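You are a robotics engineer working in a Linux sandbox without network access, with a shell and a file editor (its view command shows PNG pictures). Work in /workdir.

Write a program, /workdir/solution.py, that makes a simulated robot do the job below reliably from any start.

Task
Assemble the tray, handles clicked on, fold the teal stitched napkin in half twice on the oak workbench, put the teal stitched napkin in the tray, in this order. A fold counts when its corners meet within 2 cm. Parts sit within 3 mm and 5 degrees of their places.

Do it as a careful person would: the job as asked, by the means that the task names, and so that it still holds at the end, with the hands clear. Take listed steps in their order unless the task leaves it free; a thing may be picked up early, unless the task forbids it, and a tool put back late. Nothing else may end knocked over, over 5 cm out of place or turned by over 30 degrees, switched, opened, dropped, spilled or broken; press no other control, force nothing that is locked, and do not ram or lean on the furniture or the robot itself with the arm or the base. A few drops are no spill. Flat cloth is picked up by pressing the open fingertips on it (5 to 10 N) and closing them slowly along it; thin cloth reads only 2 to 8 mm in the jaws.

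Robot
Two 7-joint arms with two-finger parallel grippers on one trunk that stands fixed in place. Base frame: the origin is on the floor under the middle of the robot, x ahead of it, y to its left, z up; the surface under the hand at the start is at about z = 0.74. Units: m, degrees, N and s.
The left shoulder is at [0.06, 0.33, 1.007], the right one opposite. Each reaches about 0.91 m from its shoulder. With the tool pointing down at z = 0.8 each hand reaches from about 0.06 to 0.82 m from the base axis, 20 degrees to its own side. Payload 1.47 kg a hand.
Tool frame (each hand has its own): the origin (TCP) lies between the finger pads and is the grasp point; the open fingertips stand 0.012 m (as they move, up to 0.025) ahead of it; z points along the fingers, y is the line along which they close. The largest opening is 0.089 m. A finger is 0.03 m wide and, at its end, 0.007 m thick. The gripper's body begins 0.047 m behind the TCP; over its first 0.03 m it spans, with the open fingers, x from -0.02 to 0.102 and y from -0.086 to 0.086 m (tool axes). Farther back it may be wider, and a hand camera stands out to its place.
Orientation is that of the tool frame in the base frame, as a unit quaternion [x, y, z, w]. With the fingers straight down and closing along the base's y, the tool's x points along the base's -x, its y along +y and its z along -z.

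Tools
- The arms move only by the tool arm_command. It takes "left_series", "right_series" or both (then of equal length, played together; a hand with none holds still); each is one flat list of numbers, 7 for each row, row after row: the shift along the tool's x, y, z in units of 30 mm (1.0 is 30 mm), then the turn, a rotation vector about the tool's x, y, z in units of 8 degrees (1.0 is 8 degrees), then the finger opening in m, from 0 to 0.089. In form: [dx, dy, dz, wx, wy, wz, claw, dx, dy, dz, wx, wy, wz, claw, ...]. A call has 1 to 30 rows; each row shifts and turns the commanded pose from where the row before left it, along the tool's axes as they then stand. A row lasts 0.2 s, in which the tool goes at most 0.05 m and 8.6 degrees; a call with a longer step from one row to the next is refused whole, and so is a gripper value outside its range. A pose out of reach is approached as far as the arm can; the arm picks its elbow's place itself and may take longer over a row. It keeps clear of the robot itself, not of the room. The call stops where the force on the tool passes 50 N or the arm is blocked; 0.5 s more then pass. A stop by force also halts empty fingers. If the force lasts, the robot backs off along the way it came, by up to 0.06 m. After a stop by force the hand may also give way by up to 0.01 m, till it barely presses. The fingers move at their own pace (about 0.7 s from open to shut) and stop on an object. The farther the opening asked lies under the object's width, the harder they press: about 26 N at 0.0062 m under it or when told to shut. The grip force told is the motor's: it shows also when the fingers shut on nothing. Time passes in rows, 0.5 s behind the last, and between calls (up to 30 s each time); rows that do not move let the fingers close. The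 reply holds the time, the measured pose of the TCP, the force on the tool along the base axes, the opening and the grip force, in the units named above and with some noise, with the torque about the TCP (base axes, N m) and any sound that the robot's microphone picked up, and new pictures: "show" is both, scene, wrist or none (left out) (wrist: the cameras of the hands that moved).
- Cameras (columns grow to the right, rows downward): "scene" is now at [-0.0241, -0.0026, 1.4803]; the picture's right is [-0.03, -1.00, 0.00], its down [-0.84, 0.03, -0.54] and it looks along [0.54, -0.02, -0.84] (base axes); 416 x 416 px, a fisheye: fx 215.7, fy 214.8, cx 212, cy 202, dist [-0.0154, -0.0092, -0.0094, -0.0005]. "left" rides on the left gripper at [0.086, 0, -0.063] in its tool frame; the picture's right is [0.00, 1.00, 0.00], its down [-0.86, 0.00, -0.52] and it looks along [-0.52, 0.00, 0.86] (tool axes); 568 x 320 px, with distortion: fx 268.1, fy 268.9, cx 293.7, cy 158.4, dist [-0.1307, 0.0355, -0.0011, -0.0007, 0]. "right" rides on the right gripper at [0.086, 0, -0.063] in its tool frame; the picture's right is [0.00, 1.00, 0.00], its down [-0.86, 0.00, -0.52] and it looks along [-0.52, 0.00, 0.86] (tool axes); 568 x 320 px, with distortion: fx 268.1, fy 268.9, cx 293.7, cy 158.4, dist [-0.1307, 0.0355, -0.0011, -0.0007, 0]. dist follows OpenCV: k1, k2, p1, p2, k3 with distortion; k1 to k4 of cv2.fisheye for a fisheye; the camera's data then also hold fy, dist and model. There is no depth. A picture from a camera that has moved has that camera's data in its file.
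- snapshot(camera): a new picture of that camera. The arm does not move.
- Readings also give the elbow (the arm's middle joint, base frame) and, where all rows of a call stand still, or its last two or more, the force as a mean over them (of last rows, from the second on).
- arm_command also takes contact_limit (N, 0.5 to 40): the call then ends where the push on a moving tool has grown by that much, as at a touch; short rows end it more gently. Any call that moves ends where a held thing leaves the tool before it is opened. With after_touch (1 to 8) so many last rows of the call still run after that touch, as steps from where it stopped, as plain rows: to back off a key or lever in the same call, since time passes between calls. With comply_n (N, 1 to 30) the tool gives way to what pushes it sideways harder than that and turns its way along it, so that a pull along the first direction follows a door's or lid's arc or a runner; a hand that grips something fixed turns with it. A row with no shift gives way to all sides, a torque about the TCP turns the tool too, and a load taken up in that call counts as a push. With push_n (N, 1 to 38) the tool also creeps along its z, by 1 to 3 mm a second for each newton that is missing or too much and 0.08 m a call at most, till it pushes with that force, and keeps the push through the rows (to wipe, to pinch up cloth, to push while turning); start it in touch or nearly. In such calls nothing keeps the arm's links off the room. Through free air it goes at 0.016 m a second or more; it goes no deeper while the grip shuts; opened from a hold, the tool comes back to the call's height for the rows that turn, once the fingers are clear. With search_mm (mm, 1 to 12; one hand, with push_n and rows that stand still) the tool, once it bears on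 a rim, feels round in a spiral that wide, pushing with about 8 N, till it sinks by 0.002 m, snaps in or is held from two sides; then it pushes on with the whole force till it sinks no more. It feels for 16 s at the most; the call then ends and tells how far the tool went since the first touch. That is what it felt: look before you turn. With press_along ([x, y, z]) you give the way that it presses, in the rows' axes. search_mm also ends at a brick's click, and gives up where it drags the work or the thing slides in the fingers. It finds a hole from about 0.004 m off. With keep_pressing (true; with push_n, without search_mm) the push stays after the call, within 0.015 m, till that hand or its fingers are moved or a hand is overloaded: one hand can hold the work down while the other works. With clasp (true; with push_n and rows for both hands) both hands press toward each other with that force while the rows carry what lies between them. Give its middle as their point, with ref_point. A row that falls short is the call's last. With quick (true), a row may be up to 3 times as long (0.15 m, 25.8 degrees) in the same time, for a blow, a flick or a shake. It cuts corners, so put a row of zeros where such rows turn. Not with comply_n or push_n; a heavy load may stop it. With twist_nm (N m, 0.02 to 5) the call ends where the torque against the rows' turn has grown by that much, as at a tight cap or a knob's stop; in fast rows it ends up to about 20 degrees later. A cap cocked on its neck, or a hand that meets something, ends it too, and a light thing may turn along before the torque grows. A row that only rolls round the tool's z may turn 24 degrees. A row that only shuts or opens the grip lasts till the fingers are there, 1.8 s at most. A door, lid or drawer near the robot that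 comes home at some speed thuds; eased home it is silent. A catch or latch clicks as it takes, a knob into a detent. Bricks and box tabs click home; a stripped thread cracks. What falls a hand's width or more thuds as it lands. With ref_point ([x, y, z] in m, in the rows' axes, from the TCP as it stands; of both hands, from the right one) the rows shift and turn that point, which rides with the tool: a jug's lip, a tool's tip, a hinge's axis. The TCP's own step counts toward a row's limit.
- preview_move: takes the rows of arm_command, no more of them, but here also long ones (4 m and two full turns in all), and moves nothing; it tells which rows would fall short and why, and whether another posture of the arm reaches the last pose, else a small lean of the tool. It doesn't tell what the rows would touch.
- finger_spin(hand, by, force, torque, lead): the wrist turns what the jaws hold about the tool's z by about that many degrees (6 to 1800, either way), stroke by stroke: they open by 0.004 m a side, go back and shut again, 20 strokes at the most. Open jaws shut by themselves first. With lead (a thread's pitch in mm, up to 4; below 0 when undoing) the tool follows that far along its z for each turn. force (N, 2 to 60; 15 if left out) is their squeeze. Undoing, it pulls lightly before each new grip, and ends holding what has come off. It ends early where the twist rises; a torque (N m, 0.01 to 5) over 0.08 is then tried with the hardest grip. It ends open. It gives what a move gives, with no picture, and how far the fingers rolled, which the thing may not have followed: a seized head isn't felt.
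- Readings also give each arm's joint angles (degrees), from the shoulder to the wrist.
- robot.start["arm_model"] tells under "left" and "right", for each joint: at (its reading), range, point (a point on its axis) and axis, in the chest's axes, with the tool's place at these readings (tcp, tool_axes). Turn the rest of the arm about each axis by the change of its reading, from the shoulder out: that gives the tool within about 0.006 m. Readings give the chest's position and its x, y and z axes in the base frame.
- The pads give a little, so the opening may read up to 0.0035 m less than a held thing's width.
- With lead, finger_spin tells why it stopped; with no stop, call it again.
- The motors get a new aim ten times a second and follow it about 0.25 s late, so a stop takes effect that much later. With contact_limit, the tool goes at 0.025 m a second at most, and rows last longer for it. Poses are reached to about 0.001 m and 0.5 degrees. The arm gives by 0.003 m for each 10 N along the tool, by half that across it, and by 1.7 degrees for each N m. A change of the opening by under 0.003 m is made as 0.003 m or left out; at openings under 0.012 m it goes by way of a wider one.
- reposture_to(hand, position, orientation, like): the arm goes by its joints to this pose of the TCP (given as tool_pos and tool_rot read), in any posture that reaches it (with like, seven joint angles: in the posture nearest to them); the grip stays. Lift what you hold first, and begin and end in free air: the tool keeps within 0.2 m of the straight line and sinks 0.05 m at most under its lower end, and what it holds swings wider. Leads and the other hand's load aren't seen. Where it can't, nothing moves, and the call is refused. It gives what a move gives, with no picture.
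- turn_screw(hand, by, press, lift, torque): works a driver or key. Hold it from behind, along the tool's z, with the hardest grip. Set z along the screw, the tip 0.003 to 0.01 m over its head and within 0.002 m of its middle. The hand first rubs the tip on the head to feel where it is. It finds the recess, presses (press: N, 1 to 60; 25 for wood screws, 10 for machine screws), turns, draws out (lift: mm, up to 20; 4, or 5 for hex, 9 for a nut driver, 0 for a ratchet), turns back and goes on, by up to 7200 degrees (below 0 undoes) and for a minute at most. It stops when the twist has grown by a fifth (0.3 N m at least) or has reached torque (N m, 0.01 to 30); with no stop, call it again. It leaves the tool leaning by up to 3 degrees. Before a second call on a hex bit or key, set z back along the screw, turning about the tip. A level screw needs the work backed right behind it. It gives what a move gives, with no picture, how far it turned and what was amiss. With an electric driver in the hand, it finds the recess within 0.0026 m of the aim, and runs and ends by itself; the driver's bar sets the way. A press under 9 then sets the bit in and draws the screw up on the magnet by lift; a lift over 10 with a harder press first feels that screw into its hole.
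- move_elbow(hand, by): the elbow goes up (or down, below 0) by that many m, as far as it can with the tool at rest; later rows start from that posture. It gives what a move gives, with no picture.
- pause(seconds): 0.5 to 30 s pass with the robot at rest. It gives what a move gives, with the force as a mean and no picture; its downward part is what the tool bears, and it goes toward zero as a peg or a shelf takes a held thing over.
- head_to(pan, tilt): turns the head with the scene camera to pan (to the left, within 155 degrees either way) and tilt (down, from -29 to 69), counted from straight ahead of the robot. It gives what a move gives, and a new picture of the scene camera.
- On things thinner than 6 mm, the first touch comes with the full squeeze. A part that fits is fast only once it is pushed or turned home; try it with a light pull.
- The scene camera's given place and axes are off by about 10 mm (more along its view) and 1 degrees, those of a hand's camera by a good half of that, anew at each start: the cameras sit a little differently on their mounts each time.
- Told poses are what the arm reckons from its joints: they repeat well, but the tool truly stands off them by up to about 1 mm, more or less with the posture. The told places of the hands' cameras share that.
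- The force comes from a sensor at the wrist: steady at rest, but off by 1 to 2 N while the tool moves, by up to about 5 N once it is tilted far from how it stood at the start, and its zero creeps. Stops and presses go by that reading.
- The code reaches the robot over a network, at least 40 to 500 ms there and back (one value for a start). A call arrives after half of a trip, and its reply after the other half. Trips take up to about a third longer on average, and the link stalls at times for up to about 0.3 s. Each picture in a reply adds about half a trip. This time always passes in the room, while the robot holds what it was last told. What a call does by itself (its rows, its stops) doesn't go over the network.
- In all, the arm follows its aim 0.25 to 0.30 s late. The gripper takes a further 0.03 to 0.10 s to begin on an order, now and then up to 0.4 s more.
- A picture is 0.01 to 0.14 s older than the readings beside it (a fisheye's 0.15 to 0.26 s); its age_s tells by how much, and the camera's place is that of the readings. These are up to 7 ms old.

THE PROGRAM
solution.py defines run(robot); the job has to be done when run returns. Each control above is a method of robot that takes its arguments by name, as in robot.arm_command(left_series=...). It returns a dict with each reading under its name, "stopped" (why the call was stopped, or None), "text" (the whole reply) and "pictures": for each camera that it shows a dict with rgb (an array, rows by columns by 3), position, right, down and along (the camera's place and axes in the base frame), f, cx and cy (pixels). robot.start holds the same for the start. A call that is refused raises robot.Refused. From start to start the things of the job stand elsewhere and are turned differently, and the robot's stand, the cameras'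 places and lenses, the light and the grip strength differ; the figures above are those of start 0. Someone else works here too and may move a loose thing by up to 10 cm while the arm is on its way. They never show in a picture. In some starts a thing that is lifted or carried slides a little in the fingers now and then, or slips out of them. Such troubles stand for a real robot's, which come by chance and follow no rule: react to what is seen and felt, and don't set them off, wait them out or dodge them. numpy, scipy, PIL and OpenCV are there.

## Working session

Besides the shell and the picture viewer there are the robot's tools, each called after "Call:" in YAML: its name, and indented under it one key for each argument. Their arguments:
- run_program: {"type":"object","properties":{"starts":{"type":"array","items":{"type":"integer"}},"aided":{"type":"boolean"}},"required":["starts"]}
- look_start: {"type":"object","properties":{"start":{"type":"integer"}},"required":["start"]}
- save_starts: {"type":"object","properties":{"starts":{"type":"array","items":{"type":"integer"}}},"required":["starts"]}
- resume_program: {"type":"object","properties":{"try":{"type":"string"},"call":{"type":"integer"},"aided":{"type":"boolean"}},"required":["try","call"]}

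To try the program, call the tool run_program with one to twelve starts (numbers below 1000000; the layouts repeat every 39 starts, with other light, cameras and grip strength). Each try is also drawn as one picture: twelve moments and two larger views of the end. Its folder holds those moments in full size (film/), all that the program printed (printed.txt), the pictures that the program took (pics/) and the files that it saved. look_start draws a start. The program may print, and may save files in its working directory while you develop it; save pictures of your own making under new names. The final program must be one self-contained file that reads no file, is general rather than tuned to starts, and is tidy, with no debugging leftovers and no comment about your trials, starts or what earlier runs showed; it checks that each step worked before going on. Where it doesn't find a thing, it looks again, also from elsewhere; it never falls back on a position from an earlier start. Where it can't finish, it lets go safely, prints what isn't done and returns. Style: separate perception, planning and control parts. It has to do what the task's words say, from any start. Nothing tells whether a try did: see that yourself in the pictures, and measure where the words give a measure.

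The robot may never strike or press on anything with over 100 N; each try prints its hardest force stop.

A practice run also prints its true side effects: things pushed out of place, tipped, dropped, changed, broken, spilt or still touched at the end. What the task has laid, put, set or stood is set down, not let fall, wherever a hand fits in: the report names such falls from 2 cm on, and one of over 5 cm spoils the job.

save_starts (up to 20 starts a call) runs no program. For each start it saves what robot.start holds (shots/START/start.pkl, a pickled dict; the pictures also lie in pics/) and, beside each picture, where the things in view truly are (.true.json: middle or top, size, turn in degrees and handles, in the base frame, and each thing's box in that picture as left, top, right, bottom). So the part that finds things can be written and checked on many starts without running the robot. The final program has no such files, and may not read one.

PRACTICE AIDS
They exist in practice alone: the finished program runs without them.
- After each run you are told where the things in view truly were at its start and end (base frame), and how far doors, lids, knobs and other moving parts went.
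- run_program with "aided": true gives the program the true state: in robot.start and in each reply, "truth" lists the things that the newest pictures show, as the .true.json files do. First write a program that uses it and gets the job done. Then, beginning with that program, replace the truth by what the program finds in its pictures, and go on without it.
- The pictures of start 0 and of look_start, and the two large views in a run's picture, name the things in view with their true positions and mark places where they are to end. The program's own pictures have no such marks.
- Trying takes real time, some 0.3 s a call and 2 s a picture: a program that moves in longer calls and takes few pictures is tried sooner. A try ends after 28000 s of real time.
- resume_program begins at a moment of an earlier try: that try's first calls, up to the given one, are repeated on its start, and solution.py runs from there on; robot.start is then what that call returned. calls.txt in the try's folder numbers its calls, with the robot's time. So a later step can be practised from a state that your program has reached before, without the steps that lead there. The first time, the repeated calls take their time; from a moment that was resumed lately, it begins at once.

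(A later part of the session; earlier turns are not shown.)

```bash
cd /workdir && cat src/30_find.py
```

```text
# ======================================================================================
# Perception: the kit and its sides
# ======================================================================================
def best_match(view, image, centre, half, yaws, pattern, reach, step):
    """Where, within `half` of the centre, a flat pattern fits the image best; gives its score and frame."""
    seen, points = view.from_above(image, centre, half + reach, step)
    ticks = np.arange(-reach, reach + step / 2, step)
    grid = ticks[:, None, None] * X + ticks[None, :, None] * Y
    fits = []
    for yaw in yaws:
        scores = cv2.matchTemplate(seen, pattern(grid @ turn(Z, yaw)).astype(np.float32), cv2.TM_CCORR)
        row, column = np.array(np.unravel_index(np.argmax(scores), scores.shape)) + len(ticks) // 2
        fits.append((scores.max(), Pose(points[row, column], turn(Z, yaw))))
    return max(fits, key=lambda fit: fit[0])


def spot_kit(view, centre, half, yaws):
    """A first estimate of the kit's frame from the blue board round the brown base, or None."""
    def pattern(points):
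        off_board = Box(Pose(), *Kit.BOARD).distance(points + Z * 3 * MM)
        base = np.abs(points).max(-1) < 0.098
        bare, beyond = (off_board < 0) & ~base, (off_board >= 0) & (off_board < 0.04)
        return bare / bare.sum() - 0.5 * base / base.sum() - beyond / beyond.sum()

    _, blue, light = view.colours()
    board = ramp(blue, 0.08, 0.24) * ramp(light, -1.5, -1.0) * ramp(light, 0.55, 0.3)
    score, pose = best_match(view, board, at_level(centre, BENCH_LEVEL + 8 * MM), half, yaws, pattern, 0.42, 4 * MM)
    return pose.raised(-8 * MM) if score > 0.3 else None


def spot_grooves(view, guess, half):
    """The kit's frame as this view alone shows it, from the dark grooves of the base."""
    def pattern(points):
        x, y = np.abs(points[..., 0]), np.abs(points[..., 1])
        off = np.where(np.minimum(x, y) < 0.075, np.abs(np.maximum(x, y) - Kit.WALL_AT), 1.0)
        floor, rim = off < 3 * MM, (off > 4 * MM) & (off < 10 * MM)
        return floor / floor.sum() - rim / rim.sum()

    size = int(14 * MM * view.pixels_per_metre(guess.p)) | 1
    dark = cv2.morphologyEx(view.logs[..., 0], cv2.MORPH_BLACKHAT, np.ones((size, size)))
    yaws = guess.yaw + np.arange(-7.5, 8, 1.5)
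    return best_match(view, np.minimum(dark, 0.5), guess(Z * Kit.FLOOR), half, yaws, pattern, 0.105, MM)[1].raised(-Kit.FLOOR)


def groove_segments():
    for at, rim in itertools.product((-83, 83), (-1, 1)):
        yield (-76, at + 3.25 * rim, 14), (76, at + 3.25 * rim, 14), (0, -rim, 0)
        yield (at + 3.25 * rim, -76, 14), (at + 3.25 * rim, 76, 14), (-rim, 0, 0)


def top_segments(kind):
    """The rim of a side's upper face."""
    if kind == "plain side":
        runs, ends = [(0, 34, 78.5, 34), (87.5, 34, 97, 34)], [(79.7, 1), (86.3, -1), (98, 1)]
    else:
        runs, ends = [(0, 34, 21, 34), (24, 42, 34, 42), (60, 34, 97, 34)], [(98, 1)]
    for way in (-1, 1):
        for (x0, z0, x1, z1), rim in itertools.product(runs, (-1, 1)):
            yield (way * x0, 3 * rim, z0), (way * x1, 3 * rim, z1), (0, rim, 0)
        for x, out in ends:
            yield (way * x, -1.5, 34), (way * x, 1.5, 34), (way * out, 0, 0)
        if kind == "notched side":
            yield (way * 22.5, -1.5, 42), (way * 22.5, 1.5, 42), (-way, 0, 0)


def pad_segments(opening, rear=-14.7, tip=10.0):
    """The rims of the wide-open finger pads that stand out against the bench."""
    for y in (-opening / 2 / MM, opening / 2 / MM):
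        yield (rear, y, -9), (rear, y, 6), (1, 0, 0)
        yield (-10, y, tip), (9, y, tip), (0, 0, -1)


GROOVES = Edges(groove_segments())
SIDE_TOPS = {kind: Edges(top_segments(kind)) for kind in ("plain side", "notched side")}


def calibrate(views, kit, doubt):
    """Find how the camera sits on its mount, together with the kit's frame, from the grooves and the open fingers.

    `doubt` tells how far off the kit's frame may be in x, y, z (mm) and yaw.
    """
    lens, solids, pads = views[0].lens, kit.uprights(), Edges(pad_segments(views[0].opening), 0.5 * MM)
    scale, x = np.r_[[6 * MM] * 3, [0.012] * 3, np.array(doubt[:3]) * MM, np.radians(doubt[3])], np.zeros(10)

    def frame(x):
        return kit.pose.nudged(np.r_[x[6:9] * scale[6:9], 0.0, 0.0, x[9] * scale[9]])

    def misfit(x):
        error = x[:6] * scale[:6]
        return np.concatenate([edge_misfit(view, frame(x), match, error) for view, match in zip(views, grooves)]
                              + [edge_misfit(view, view.tool, match, error) for view, match in zip(views, fingers)])

    lens.error = np.zeros(6)
    guess = spot_grooves(views[0], kit.pose, 0.04)
    grooves, fingers = [GROOVES.match(view, spot_grooves(view, guess, 0.028), 6) for view in views], []
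    x = least_squares(lambda x: np.r_[misfit(x) / 2, x], x, max_nfev=10).x
    for span in (8, 5, 3, 2, 1.5):
        lens.error = x[:6] * scale[:6]
        grooves = [GROOVES.match(view, frame(x), min(span, 5), solids) for view in views]
        fingers = [pads.match(view, view.tool, span + 2) for view in views]
        x = least_squares(lambda x: np.r_[softened(misfit(x), span / 3) / 0.5, x], x, max_nfev=8).x
    lens.error = x[:6] * scale[:6]
    return frame(x), (np.abs(misfit(x)) < 1.0).sum() / sum(match[3] for match in grooves + fingers)


def free_bench(view, level):
    """Points of the bench, each with its distance from whatever is not bare bench."""
    red, blue, _ = view.colours()
    bare, points = view.from_above(np.hypot(red, blue) < 0.12, np.array([0.5, 0.0, level]), 0.6, 5 * MM)
    bare = cv2.medianBlur((bare > 0.5).astype(np.uint8), 3)
    return points.reshape(-1, 3), cv2.distanceTransform(bare, cv2.DIST_L2, 5).ravel() * 5 * MM


def fit_tray(views, kit, radius):
    """The tray's frame from its free grooves and the walls that stand in the others."""
    walls = [side for side in kit.sides if side.fitted]
    feet = [kit.pose.inv()(side.pose.p) for side in kit.sides]
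    segments = [(a, b, out) for a, b, out in groove_segments()
                if all(length(foot - np.add(a, b) * MM / 2) > 0.014 for foot in feet)]
    for side in walls:
        segments += [(side.place(np.array(a) * MM) / MM, side.place(np.array(b) * MM) / MM, side.place.R @ out)
                     for a, b, out in top_segments(side.kind)]
    loose = [box for part in kit.parts if not part.fitted for box in part.boxes()]

    def solids(pose):
        return loose + [box for part in kit.parts if part.fitted for box in part.boxes(pose @ part.place)]
    return Edges(segments).fit_near(views, kit.pose, (4, 4, 0.05, 0.01, 0.01, 2.5), solids, radius)


def fit_standing_side(views, side, kit):
    """The pose of a side that stands about where it is thought to, and the share of its edges that are found."""
    solids, edges = kit.uprights(side), SIDE_TOPS[side.kind]
    pose, share = edges.fit_near(views, side.pose.upright(), (5, 4, 3, 0.01, 2, 3), lambda at: solids + side.boxes(at), 0.013)
    floor = min(kit.level + np.array(Kit.LEVELS) * MM, key=lambda level: abs(level - MM - pose.p[2]))
    if pose.tilt < 0.8 and abs(floor - MM - pose.p[2]) < 2.5 * MM:
        standing = Pose(at_level(pose.p, floor), pose.upright().R)
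        pose, _ = edges.fit(views, standing, (2, 2, 0.01, 0.01, 0.01, 1), lambda at: solids + side.boxes(at), (3, 2))
    return pose, share


def side_outline(kind):
    """Points round both faces of a side, and the direction of its edge at each."""
    if kind == "plain side":
        corners = [(0, 0), (98, 0), (98, 34), (86.3, 34), (86.3, 17), (79.7, 17), (79.7, 34), (0, 34)]
    else:
        corners = [(0, 0), (79.7, 0), (79.7, 17), (86.3, 17), (86.3, 0), (98, 0), (98, 34), (58, 34), (35, 42),
                   (22.5, 42), (22.5, 34), (0, 34)]
    points, along = [], []
    for (a, b), way, y in itertools.product(zip(corners, corners[1:]), (-1, 1), (-3, 3)):
        a, b = (np.array([way * x, y, z]) * MM for x, z in (a, b))
        count = int(np.ceil(length(b - a) / 0.021))
        points += [a + (b - a) * (k + 0.5) / count for k in range(count)]
        along += [unit(b - a)] * count
    return np.array(points), np.array(along)


class EdgeField:
    """The edges in a view that nothing known accounts for, with their directions as doubled angles."""

    def __init__(self, view, kit, without):
        self.view = view
        red, blue, light = view.colours()
        slopes = [cv2.Sobel(image, cv2.CV_32F, 1, 0) + 1j * cv2.Sobel(image, cv2.CV_32F, 0, 1)
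                  for image in (cv2.GaussianBlur(channel, (0, 0), 0.7) for channel in (light, blue - red))]
        doubled = -sum(slope ** 2 for slope in slopes)
        self.raw = doubled / (np.abs(doubled) + 8 * np.median(np.abs(doubled)))
        self.known = grown((light > 0.25) & (blue > 0.2), 3)
        self.known[:3] = self.known[-3:] = self.known[:, :3] = self.known[:, -3:] = True
        for box in [*kit.uprights(without), *view.fingers]:
            self.known |= grown(view.silhouette(box), 3 if box in view.fingers else 1)
        lines = [(a, b) for a, b, _ in groove_segments()] + [
            edge for (x, y0, y1, z) in ((110, -385, 115, 3), (98, -98, 98, 10), (103, -103, 103, 10))
            for edge in itertools.pairwise([(x, y0, z), (x, y1, z), (-x, y1, z), (-x, y0, z), (x, y0, z)])]
        drawn = np.zeros(self.known.shape, np.uint8)
        for a, b in lines:
            cv2.polylines(drawn, [np.round(view.project(kit.pose(np.linspace(a, b, 20) * MM))).astype(np.int32)], False, 1, 5)
        self.known |= drawn > 0
        self.smooth(1.0)

    def smooth(self, blur):
        free = np.where(self.known, 0, self.raw)
        self.field = cv2.GaussianBlur(free.real, (0, 0), blur) + 1j * cv2.GaussianBlur(free.imag, (0, 0), blur)

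    def support(self, points, ahead):
        """How strongly the view shows an edge at each point, running towards the point ahead of it."""
        pixels = self.view.project(points)
        step = (self.view.project(ahead) - pixels) @ [1, 1j]
        column, row = np.moveaxis(np.clip(np.round(pixels), 0, [self.view.width - 1, self.view.height - 1]).astype(int), -1, 0)
        return (self.field[row, column] * np.conj(step / (np.abs(step) + 1e-9)) ** 2).real

    def lines(self, count, level):
        """Random lines in space that would show as the view's straight edges: a point and a direction for each."""
        self.smooth(4.0)
        weights = np.abs(self.field).ravel().astype(float) ** 4 * np.abs(self.raw.ravel()) + 1e-15
        row, column = np.unravel_index(RANDOM.choice(len(weights), count, p=weights / weights.sum()), self.field.shape)
        angle, pixels = np.angle(self.field[row, column]) / 2, np.c_[column, row].astype(float)
        points = self.view.on_level(pixels, level + RANDOM.uniform(0.0, 0.065, count))
        across = np.cross(points - self.view.eye, self.view.rays(pixels + np.c_[np.cos(angle), np.sin(angle)]))
        pitch = RANDOM.normal(0.0, 0.12, count) * RANDOM.integers(0, 2, count)
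        return points, unit(unit(np.cross(across, Z)) + pitch[:, None] * unit(np.cross(across, np.cross(across, Z))))


def find_side(views, side, kit):
    """The pose of a side that lies or leans in any way, and how well the views show it."""
    fields, count = [EdgeField(view, kit, side) for view in views], 8000
    points, along = side_outline(side.kind)
    starts, ways = (np.concatenate(v) for v in zip(*(field.lines(count, kit.level) for field in fields)))
    level = unit(np.cross(Z, ways))
    rolls = Rotation.from_rotvec(RANDOM.uniform(-2.0, 2.0, (len(ways), 1)) * X).as_matrix()
    axes = np.stack([ways, level, np.cross(ways, level)], -1) @ rolls
    positions = starts - np.einsum("nij,nj->ni", axes, RANDOM.choice(points[np.abs(along[:, 0]) > 0.99], len(ways)))
    chosen = slice(None, None, 3)

    def score(positions, axes):
        here, ahead = (placed(model[chosen], positions, axes) for model in (points, points + MM * along))
        sunk = np.maximum(kit.level - MM - here[..., 2].min(1), 0.0)
        return sum(field.support(here, ahead).mean(1) for field in fields) / len(fields) - 20 * sunk

    for field in fields:
        field.smooth(2.5)
    poses = search_poses(score, positions, axes, np.array([12, 2, 2]) * MM, np.array([20, 1.5, 1.5]), rounds=4)[:20]
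    poses += [pose.turned(pose.R[:, 0], 180, pose(side.centre)) for pose in poses]
    chosen = slice(None)
    for field in fields:
        field.smooth(0.8)
    positions, axes = np.array([pose.p for pose in poses]), np.array([pose.R for pose in poses])
    best = search_poses(score, positions, axes, np.array([6, 2, 2]) * MM, np.array([12, 1, 1]), rounds=10)[0]
    return best, score(best.p[None], best.R[None])[0]


# ======================================================================================
# Perception: the handles
# ======================================================================================
CLIP_CORNERS = np.array(list(itertools.product((-22, 22), (-5, 5), (0, 14)))) * MM
BAIL_LINE = np.array([(way * x, 0, z) for way in (-1, 1)
                      for x, z in [(17, 13), (17, 27), (16.2, 30), (14, 32.2), (11, 33)][::-way]]) * MM
BAIL_RADIUS = 2.5 * MM
HANDLE_POINTS = np.array([(x, y, z) for x in (-20, -10, 0, 10, 20) for y, z in ((-3, 2.5), (3, 2.5), (0, 12))]
                         + [(x, 0, z) for x in (-17, 17) for z in (18, 23, 28)]
                         + [(x, 0, 33) for x in (-12, -6, 0, 6, 12)]) * MM


def brass(view):
    """How yellow each pixel is, from 0 (no more than wood) to 1."""
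    _, blue, light = view.colours()
    return ramp((1 - np.exp(blue)) / (0.35 + 0.5 * np.exp(-light)), 0.12, 0.30)


def spot_handles(view, level):
    """Where the view shows patches of brass."""
    count, _, sizes, centres = cv2.connectedComponentsWithStats((brass(view) > 0.6).astype(np.uint8))
    spots = [(view.on_level(centres[k], level), sizes[k, cv2.CC_STAT_AREA]) for k in range(1, count)]
    return [point for point, area in sorted(spots, key=lambda spot: -spot[1])
            if area / view.pixels_per_metre(point) ** 2 > 70e-6 and 0.1 < point[0] < 1.1 and abs(point[1]) < 1.0]


def handle_cover(view, pose, pixels):
    """How much of each pixel a handle at this pose would fill."""
    corners = view.project(pose(CLIP_CORNERS))
    hull = corners[cv2.convexHull(corners.astype(np.float32), returnPoints=False)[:, 0]]
    sides = unit(np.roll(hull, -1, 0) - hull)
    normals = np.c_[sides[:, 1], -sides[:, 0]]
    normals *= np.sign(((hull - hull.mean(0)) * normals).sum(1))[:, None]
    outside = (pixels @ normals.T - (hull * normals).sum(1)).max(1)
    line, radius = view.project(pose(BAIL_LINE)), BAIL_RADIUS * view.pixels_per_metre(pose(Z * 0.025))
    for a, b in zip(line, line[1:]):
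        t = np.clip((pixels - a) @ (b - a) / max((b - a) @ (b - a), 1e-9), 0.0, 1.0)
        outside = np.minimum(outside, length(pixels - a - t[:, None] * (b - a)) - radius)
    return 0.5 - 0.5 * np.tanh(outside / 1.2)


class BrassPatch:
    """The brass that one view shows round a point, and where something else may hide it."""

    def __init__(self, view, centre, solids, others=(), radius=0.045):
        self.view, self.scale = view, view.pixels_per_metre(centre)
        self.stride = max(1, round(MM * self.scale))
        ticks = np.arange(-int(radius * self.scale), int(radius * self.scale) + 1, self.stride)
        grid = np.stack(np.meshgrid(ticks, ticks), -1) + np.round(view.project(centre))
        self.corner, inside = grid[0, 0], view.inside(grid, 0)
        shown = sample(brass(view), grid) * inside
        behind = view.eye + view.rays(grid) * (length(centre - view.eye) + 0.012)
        unsure = hidden_by([*solids, *view.fingers], view.eye, behind) | (sample(view.colours()[2], grid) < -1.5)
        unsure = grown(unsure, 1) & (shown < 0.6) | ~inside
        for other in others:
            unsure |= handle_cover(view, other, grid.reshape(-1, 2)).reshape(unsure.shape) > 0.1
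        lit = (shown > 0.6) & ~unsure
        near = grown(lit, 5) & ~unsure
        self.lit, self.pixels, self.shown = grid[lit], grid[near], shown[near]
        self.samples = self.lit[::max(1, len(self.lit) // 24)]
        self.map = np.pad(cv2.GaussianBlur(np.where(unsure, 0.45, shown), (0, 0), 1.3)[1:-1, 1:-1], 1)

    def agreement(self, points):
        """For each set of model points: how well it lies on the brass, and how much of the brass it explains."""
        pixels = (self.view.project(points) - self.corner).astype(np.float32)
        cells = np.clip(np.round(pixels / self.stride).astype(int), 0, len(self.map) - 1)
        samples = (self.samples - self.corner).astype(np.float32)
        squares = ((pixels ** 2).sum(-1)[..., None] - 2 * pixels @ samples.T).min(1) + (samples ** 2).sum(1)
        explained = ramp(np.sqrt(np.abs(squares)) / self.scale, 9 * MM, 3.5 * MM).sum(1) / max(len(samples), 1)
        return self.map[cells[..., 1], cells[..., 0]].mean(1) + explained

    def misfit(self, pose):
        return handle_cover(self.view, pose, self.pixels) - self.shown


def fit_handle(patches, guess, doubt=(8, 8, 8, 25, 25, 25)):
    """The pose near the guess whose outline fits the brass, and the share of the outline that is filled."""
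    scale = np.r_[np.array(doubt[:3]) * MM, np.radians(doubt[3:])]
    x = least_squares(lambda x: np.concatenate([patch.misfit(guess.nudged(x * scale)) for patch in patches] + [x]),
                      np.zeros(6), max_nfev=15, ftol=1e-3).x
    pose = guess.nudged(x * scale)
    cover = np.concatenate([handle_cover(patch.view, pose, patch.pixels) for patch in patches])
    shown = np.concatenate([patch.shown for patch in patches])
    return pose, np.minimum(cover, shown).sum() / max(cover.sum(), 100.0), np.sum((cover - shown) ** 2)


def find_handle(views, centre, kit, others=(), without=None):
    """The pose of a handle that lies in any way near the centre, or None."""
    solids = [box for box in kit.uprights(without) if not any(box.distance(o.p) < 0.03 for o in others)]
    patches = [BrassPatch(view, centre, solids, others) for view in views]
    richest = max(patches, key=lambda patch: len(patch.lit))
    if len(richest.lit) < 40:
        return None
    count = 20000
    axes = Rotation.random(count, random_state=RANDOM).as_matrix()
    seen = richest.view.on_level(RANDOM.choice(richest.lit, count), centre[2] + RANDOM.uniform(-0.012, 0.018, count))
    positions = seen - np.einsum("nij,nj->ni", axes, RANDOM.choice(HANDLE_POINTS, count))

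    def score(positions, axes):
        points = placed(HANDLE_POINTS, positions, axes)
        sunk = np.maximum(kit.level - points[..., 2].min(1), 0.0)
        return sum(patch.agreement(points) for patch in patches) / len(patches) - 30 * sunk

    choices = []
    for pose in search_poses(score, positions, axes, 3 * MM, 12.0):
        if len(choices) < 4 and all(angle_between(pose.R[:, 2], other.R[:, 2]) > 25
                                    or abs(pose.R[:, 0] @ other.R[:, 0]) < 0.9 for other in choices):
            choices.append(pose)
    pose, share, _ = min((fit_handle(patches, choice) for choice in choices), key=lambda fit: fit[2])
    return pose if share > 0.75 else None
```

```bash
cd /workdir && for d in runs/038_start*; do echo "== $d"; grep -E "ODD|is_home.*handle|< lower" $d/log.txt | tail -8 | cut -c1-120; done; ls runs/038_start0 2>/dev/null | head; sed -n 200,240p src/20_camera.py
```

```text
== runs/038_start0
[186 307] < lower off [0.5, 0.2, 1.3] (0.0s)
[189 311] ODD {'heard': 'snap'} {'push_n': 20}
[196 319] < is_home True handle [0.3, -0.0, 0.1] yaw 179.4 tilt 0.5 (0.0s)
[200 326] < is_home False handle [-119.0, -257.2, -18.4] yaw 31.7 tilt 109.3 (0.0s)
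[220 364] < is_home False handle [-194.7, -45.2, -33.3] yaw 179.5 tilt 1.9 (0.0s)
[237 393] < lower off [0.7, -2.4, 1.0] (0.0s)
[240 397] ODD {'heard': 'snap'} {'push_n': 20}
[248 408] < is_home True handle [0.0, 0.6, -0.8] yaw 179.7 tilt 1.9 (0.0s)
== runs/038_start1
[219 384] < is_home False handle [-205.2, -200.6, -33.4] yaw 169.4 tilt 0.2 (0.0s)
[230 412] < is_home False handle [-205.8, -201.1, -33.2] yaw -28.2 tilt 0.0 (0.0s)
[243 437] < is_home False handle [-204.9, -200.7, -33.9] yaw 169.5 tilt 0.3 (0.0s)
[251 456] < is_home False handle [-204.5, -200.8, -33.7] yaw 147.1 tilt 0.8 (0.0s)
[262 484] < is_home False handle [-205.6, -200.2, -33.7] yaw 142.2 tilt 0.8 (0.0s)
[273 512] < is_home False handle [-204.7, -199.8, -33.7] yaw -49.7 tilt 0.9 (0.0s)
[286 538] < is_home False handle [-204.8, -199.6, -33.2] yaw -120.7 tilt 0.4 (0.0s)
[297 559] < is_home False handle [-206.4, -200.7, -33.5] yaw 5.3 tilt 0.4 (0.0s)
== runs/038_start2
[189 296] ODD {'heard': 'snap'} {'push_n': 20}
[196 304] < is_home True handle [0.1, -0.0, 0.4] yaw 179.2 tilt 0.6 (0.0s)
[200 310] < is_home False handle [-98.0, -252.7, -20.7] yaw 84.5 tilt 97.4 (0.0s)
[211 336] < is_home False handle [-211.3, 172.1, -23.5] yaw -89.2 tilt 103.1 (0.0s)
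[235 384] < is_home False handle [-229.8, 170.4, -33.6] yaw -0.2 tilt 0.4 (0.0s)
[254 418] < lower off [0.7, -1.7, 1.0] (0.0s)
[257 422] ODD {'heard': 'snap'} {'push_n': 20}
[264 429] < is_home True handle [0.1, 0.8, -0.4] yaw -0.1 tilt 1.9 (0.0s)
== runs/038_start26
[43 91] < lower off [0.5, -0.4, -0.0] (0.0s)
[67 136] < lower off [0.4, 0.3, -0.6] (0.0s)
[90 178] < lower off [0.9, 0.4, 0.0] (0.0s)
[111 216] < lower off [1.2, 0.0, 0.1] (0.0s)
[121 230] < is_home False handle [69.6, -510.2, -24.7] yaw -0.5 tilt 101.1 (0.0s)
[142 269] < is_home False handle [140.2, -561.1, -24.4] yaw -14.8 tilt 101.6 (0.0s)
[146 276] < is_home False handle [140.2, -561.0, -25.1] yaw -14.9 tilt 100.6 (0.0s)
[150 283] < is_home False handle [140.1, -561.0, -24.7] yaw 165.2 tilt 101.0 (0.0s)
== runs/038_start29
[197 331] < lower off [0.9, 3.1, 1.0] (0.0s)
[200 334] ODD {'heard': 'snap'} {'push_n': 20}
[207 342] < is_home True handle [0.1, -0.4, 0.2] yaw -0.4 tilt 1.8 (0.0s)
[211 349] < is_home False handle [-26.7, -310.8, -18.7] yaw -176.6 tilt 101.5 (0.0s)
[233 392] < is_home False handle [-270.1, 95.9, -33.8] yaw 179.8 tilt 0.5 (0.0s)
[250 427] < lower off [0.6, 1.2, 1.0] (0.0s)
[253 430] ODD {'heard': 'snap'} {'push_n': 20}
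[262 443] < is_home True handle [-0.1, 0.1, -0.6] yaw -0.2 tilt 1.7 (0.0s)
== runs/038_start30
== runs/038_start7
[199 323] < lower off [0.6, 1.2, 1.2] (0.0s)
[202 326] ODD {'heard': 'snap'} {'push_n': 20}
[209 335] < is_home True handle [0.4, -0.2, 0.3] yaw -0.5 tilt 1.0 (0.0s)
[213 341] < is_home False handle [-107.4, -230.8, -18.5] yaw -10.5 tilt 102.6 (0.0s)
[236 390] < is_home False handle [-225.1, 177.4, -33.6] yaw 179.9 tilt 0.8 (0.0s)
[247 411] < lower off [0.7, 0.4, 1.0] (0.0s)
[250 414] ODD {'heard': 'snap'} {'push_n': 20}
[256 422] < is_home True handle [-0.1, 0.5, -0.1] yaw 179.6 tilt 1.8 (0.0s)
== runs/038_start9
[341 553] ODD {'heard': 'snap'} {'push_n': 20}
[348 561] < is_home True handle [-0.2, 0.2, 1.5] yaw 179.7 tilt 1.6 (0.0s)
[352 567] < is_home False handle [12.4, -33.0, -15.1] yaw 110.5 tilt 103.9 (0.0s)
[365 592] < is_home False handle [-227.2, 27.3, -22.6] yaw -88.4 tilt 104.1 (0.0s)
[387 639] < is_home False handle [-246.3, 27.3, -33.0] yaw 179.8 tilt 0.8 (0.0s)
[404 672] < lower off [0.2, -2.3, 1.1] (0.0s)
[407 676] ODD {'heard': 'snap'} {'push_n': 20}
[414 684] < is_home True handle [0.5, 0.7, -0.3] yaw -0.1 tilt 1.8 (0.0s)
calls.txt
film
film.png
log.txt
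meta.jsonl
pics
printed.txt
solution.py
state_handles.pkl
state_sides.pkl
    """Model points as they lie under each of many poses."""
    return np.einsum("nij,kj->nki", axes, points, optimize=True) + positions[:, None]


def search_poses(score, positions, axes, shift, angle, keep=60, rounds=8, brood=30):
    """Improve the best of many random poses by ever smaller random steps; best first."""
    scores = np.concatenate([score(positions[k:k + 4000], axes[k:k + 4000]) for k in range(0, len(axes), 4000)])
    for size in 0.75 ** np.arange(rounds):
        best = np.argsort(-scores)[:keep]
        positions, axes = np.repeat(positions[best], brood, 0), np.repeat(axes[best], brood, 0)
        steps = RANDOM.normal(size=(len(axes), 6)) * size * (np.arange(len(axes)) % brood > 0)[:, None]
        positions = positions + np.einsum("nij,nj->ni", axes, steps[:, :3] * shift)
        axes = axes @ Rotation.from_rotvec(steps[:, 3:] * angle, degrees=True).as_matrix()
        scores = score(positions, axes)
        winners = scores.reshape(-1, brood).argmax(1) + brood * np.arange(len(best))
        positions, axes, scores = positions[winners], axes[winners], scores[winners]
    return [Pose(positions[k], axes[k]) for k in np.argsort(-scores)]
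```

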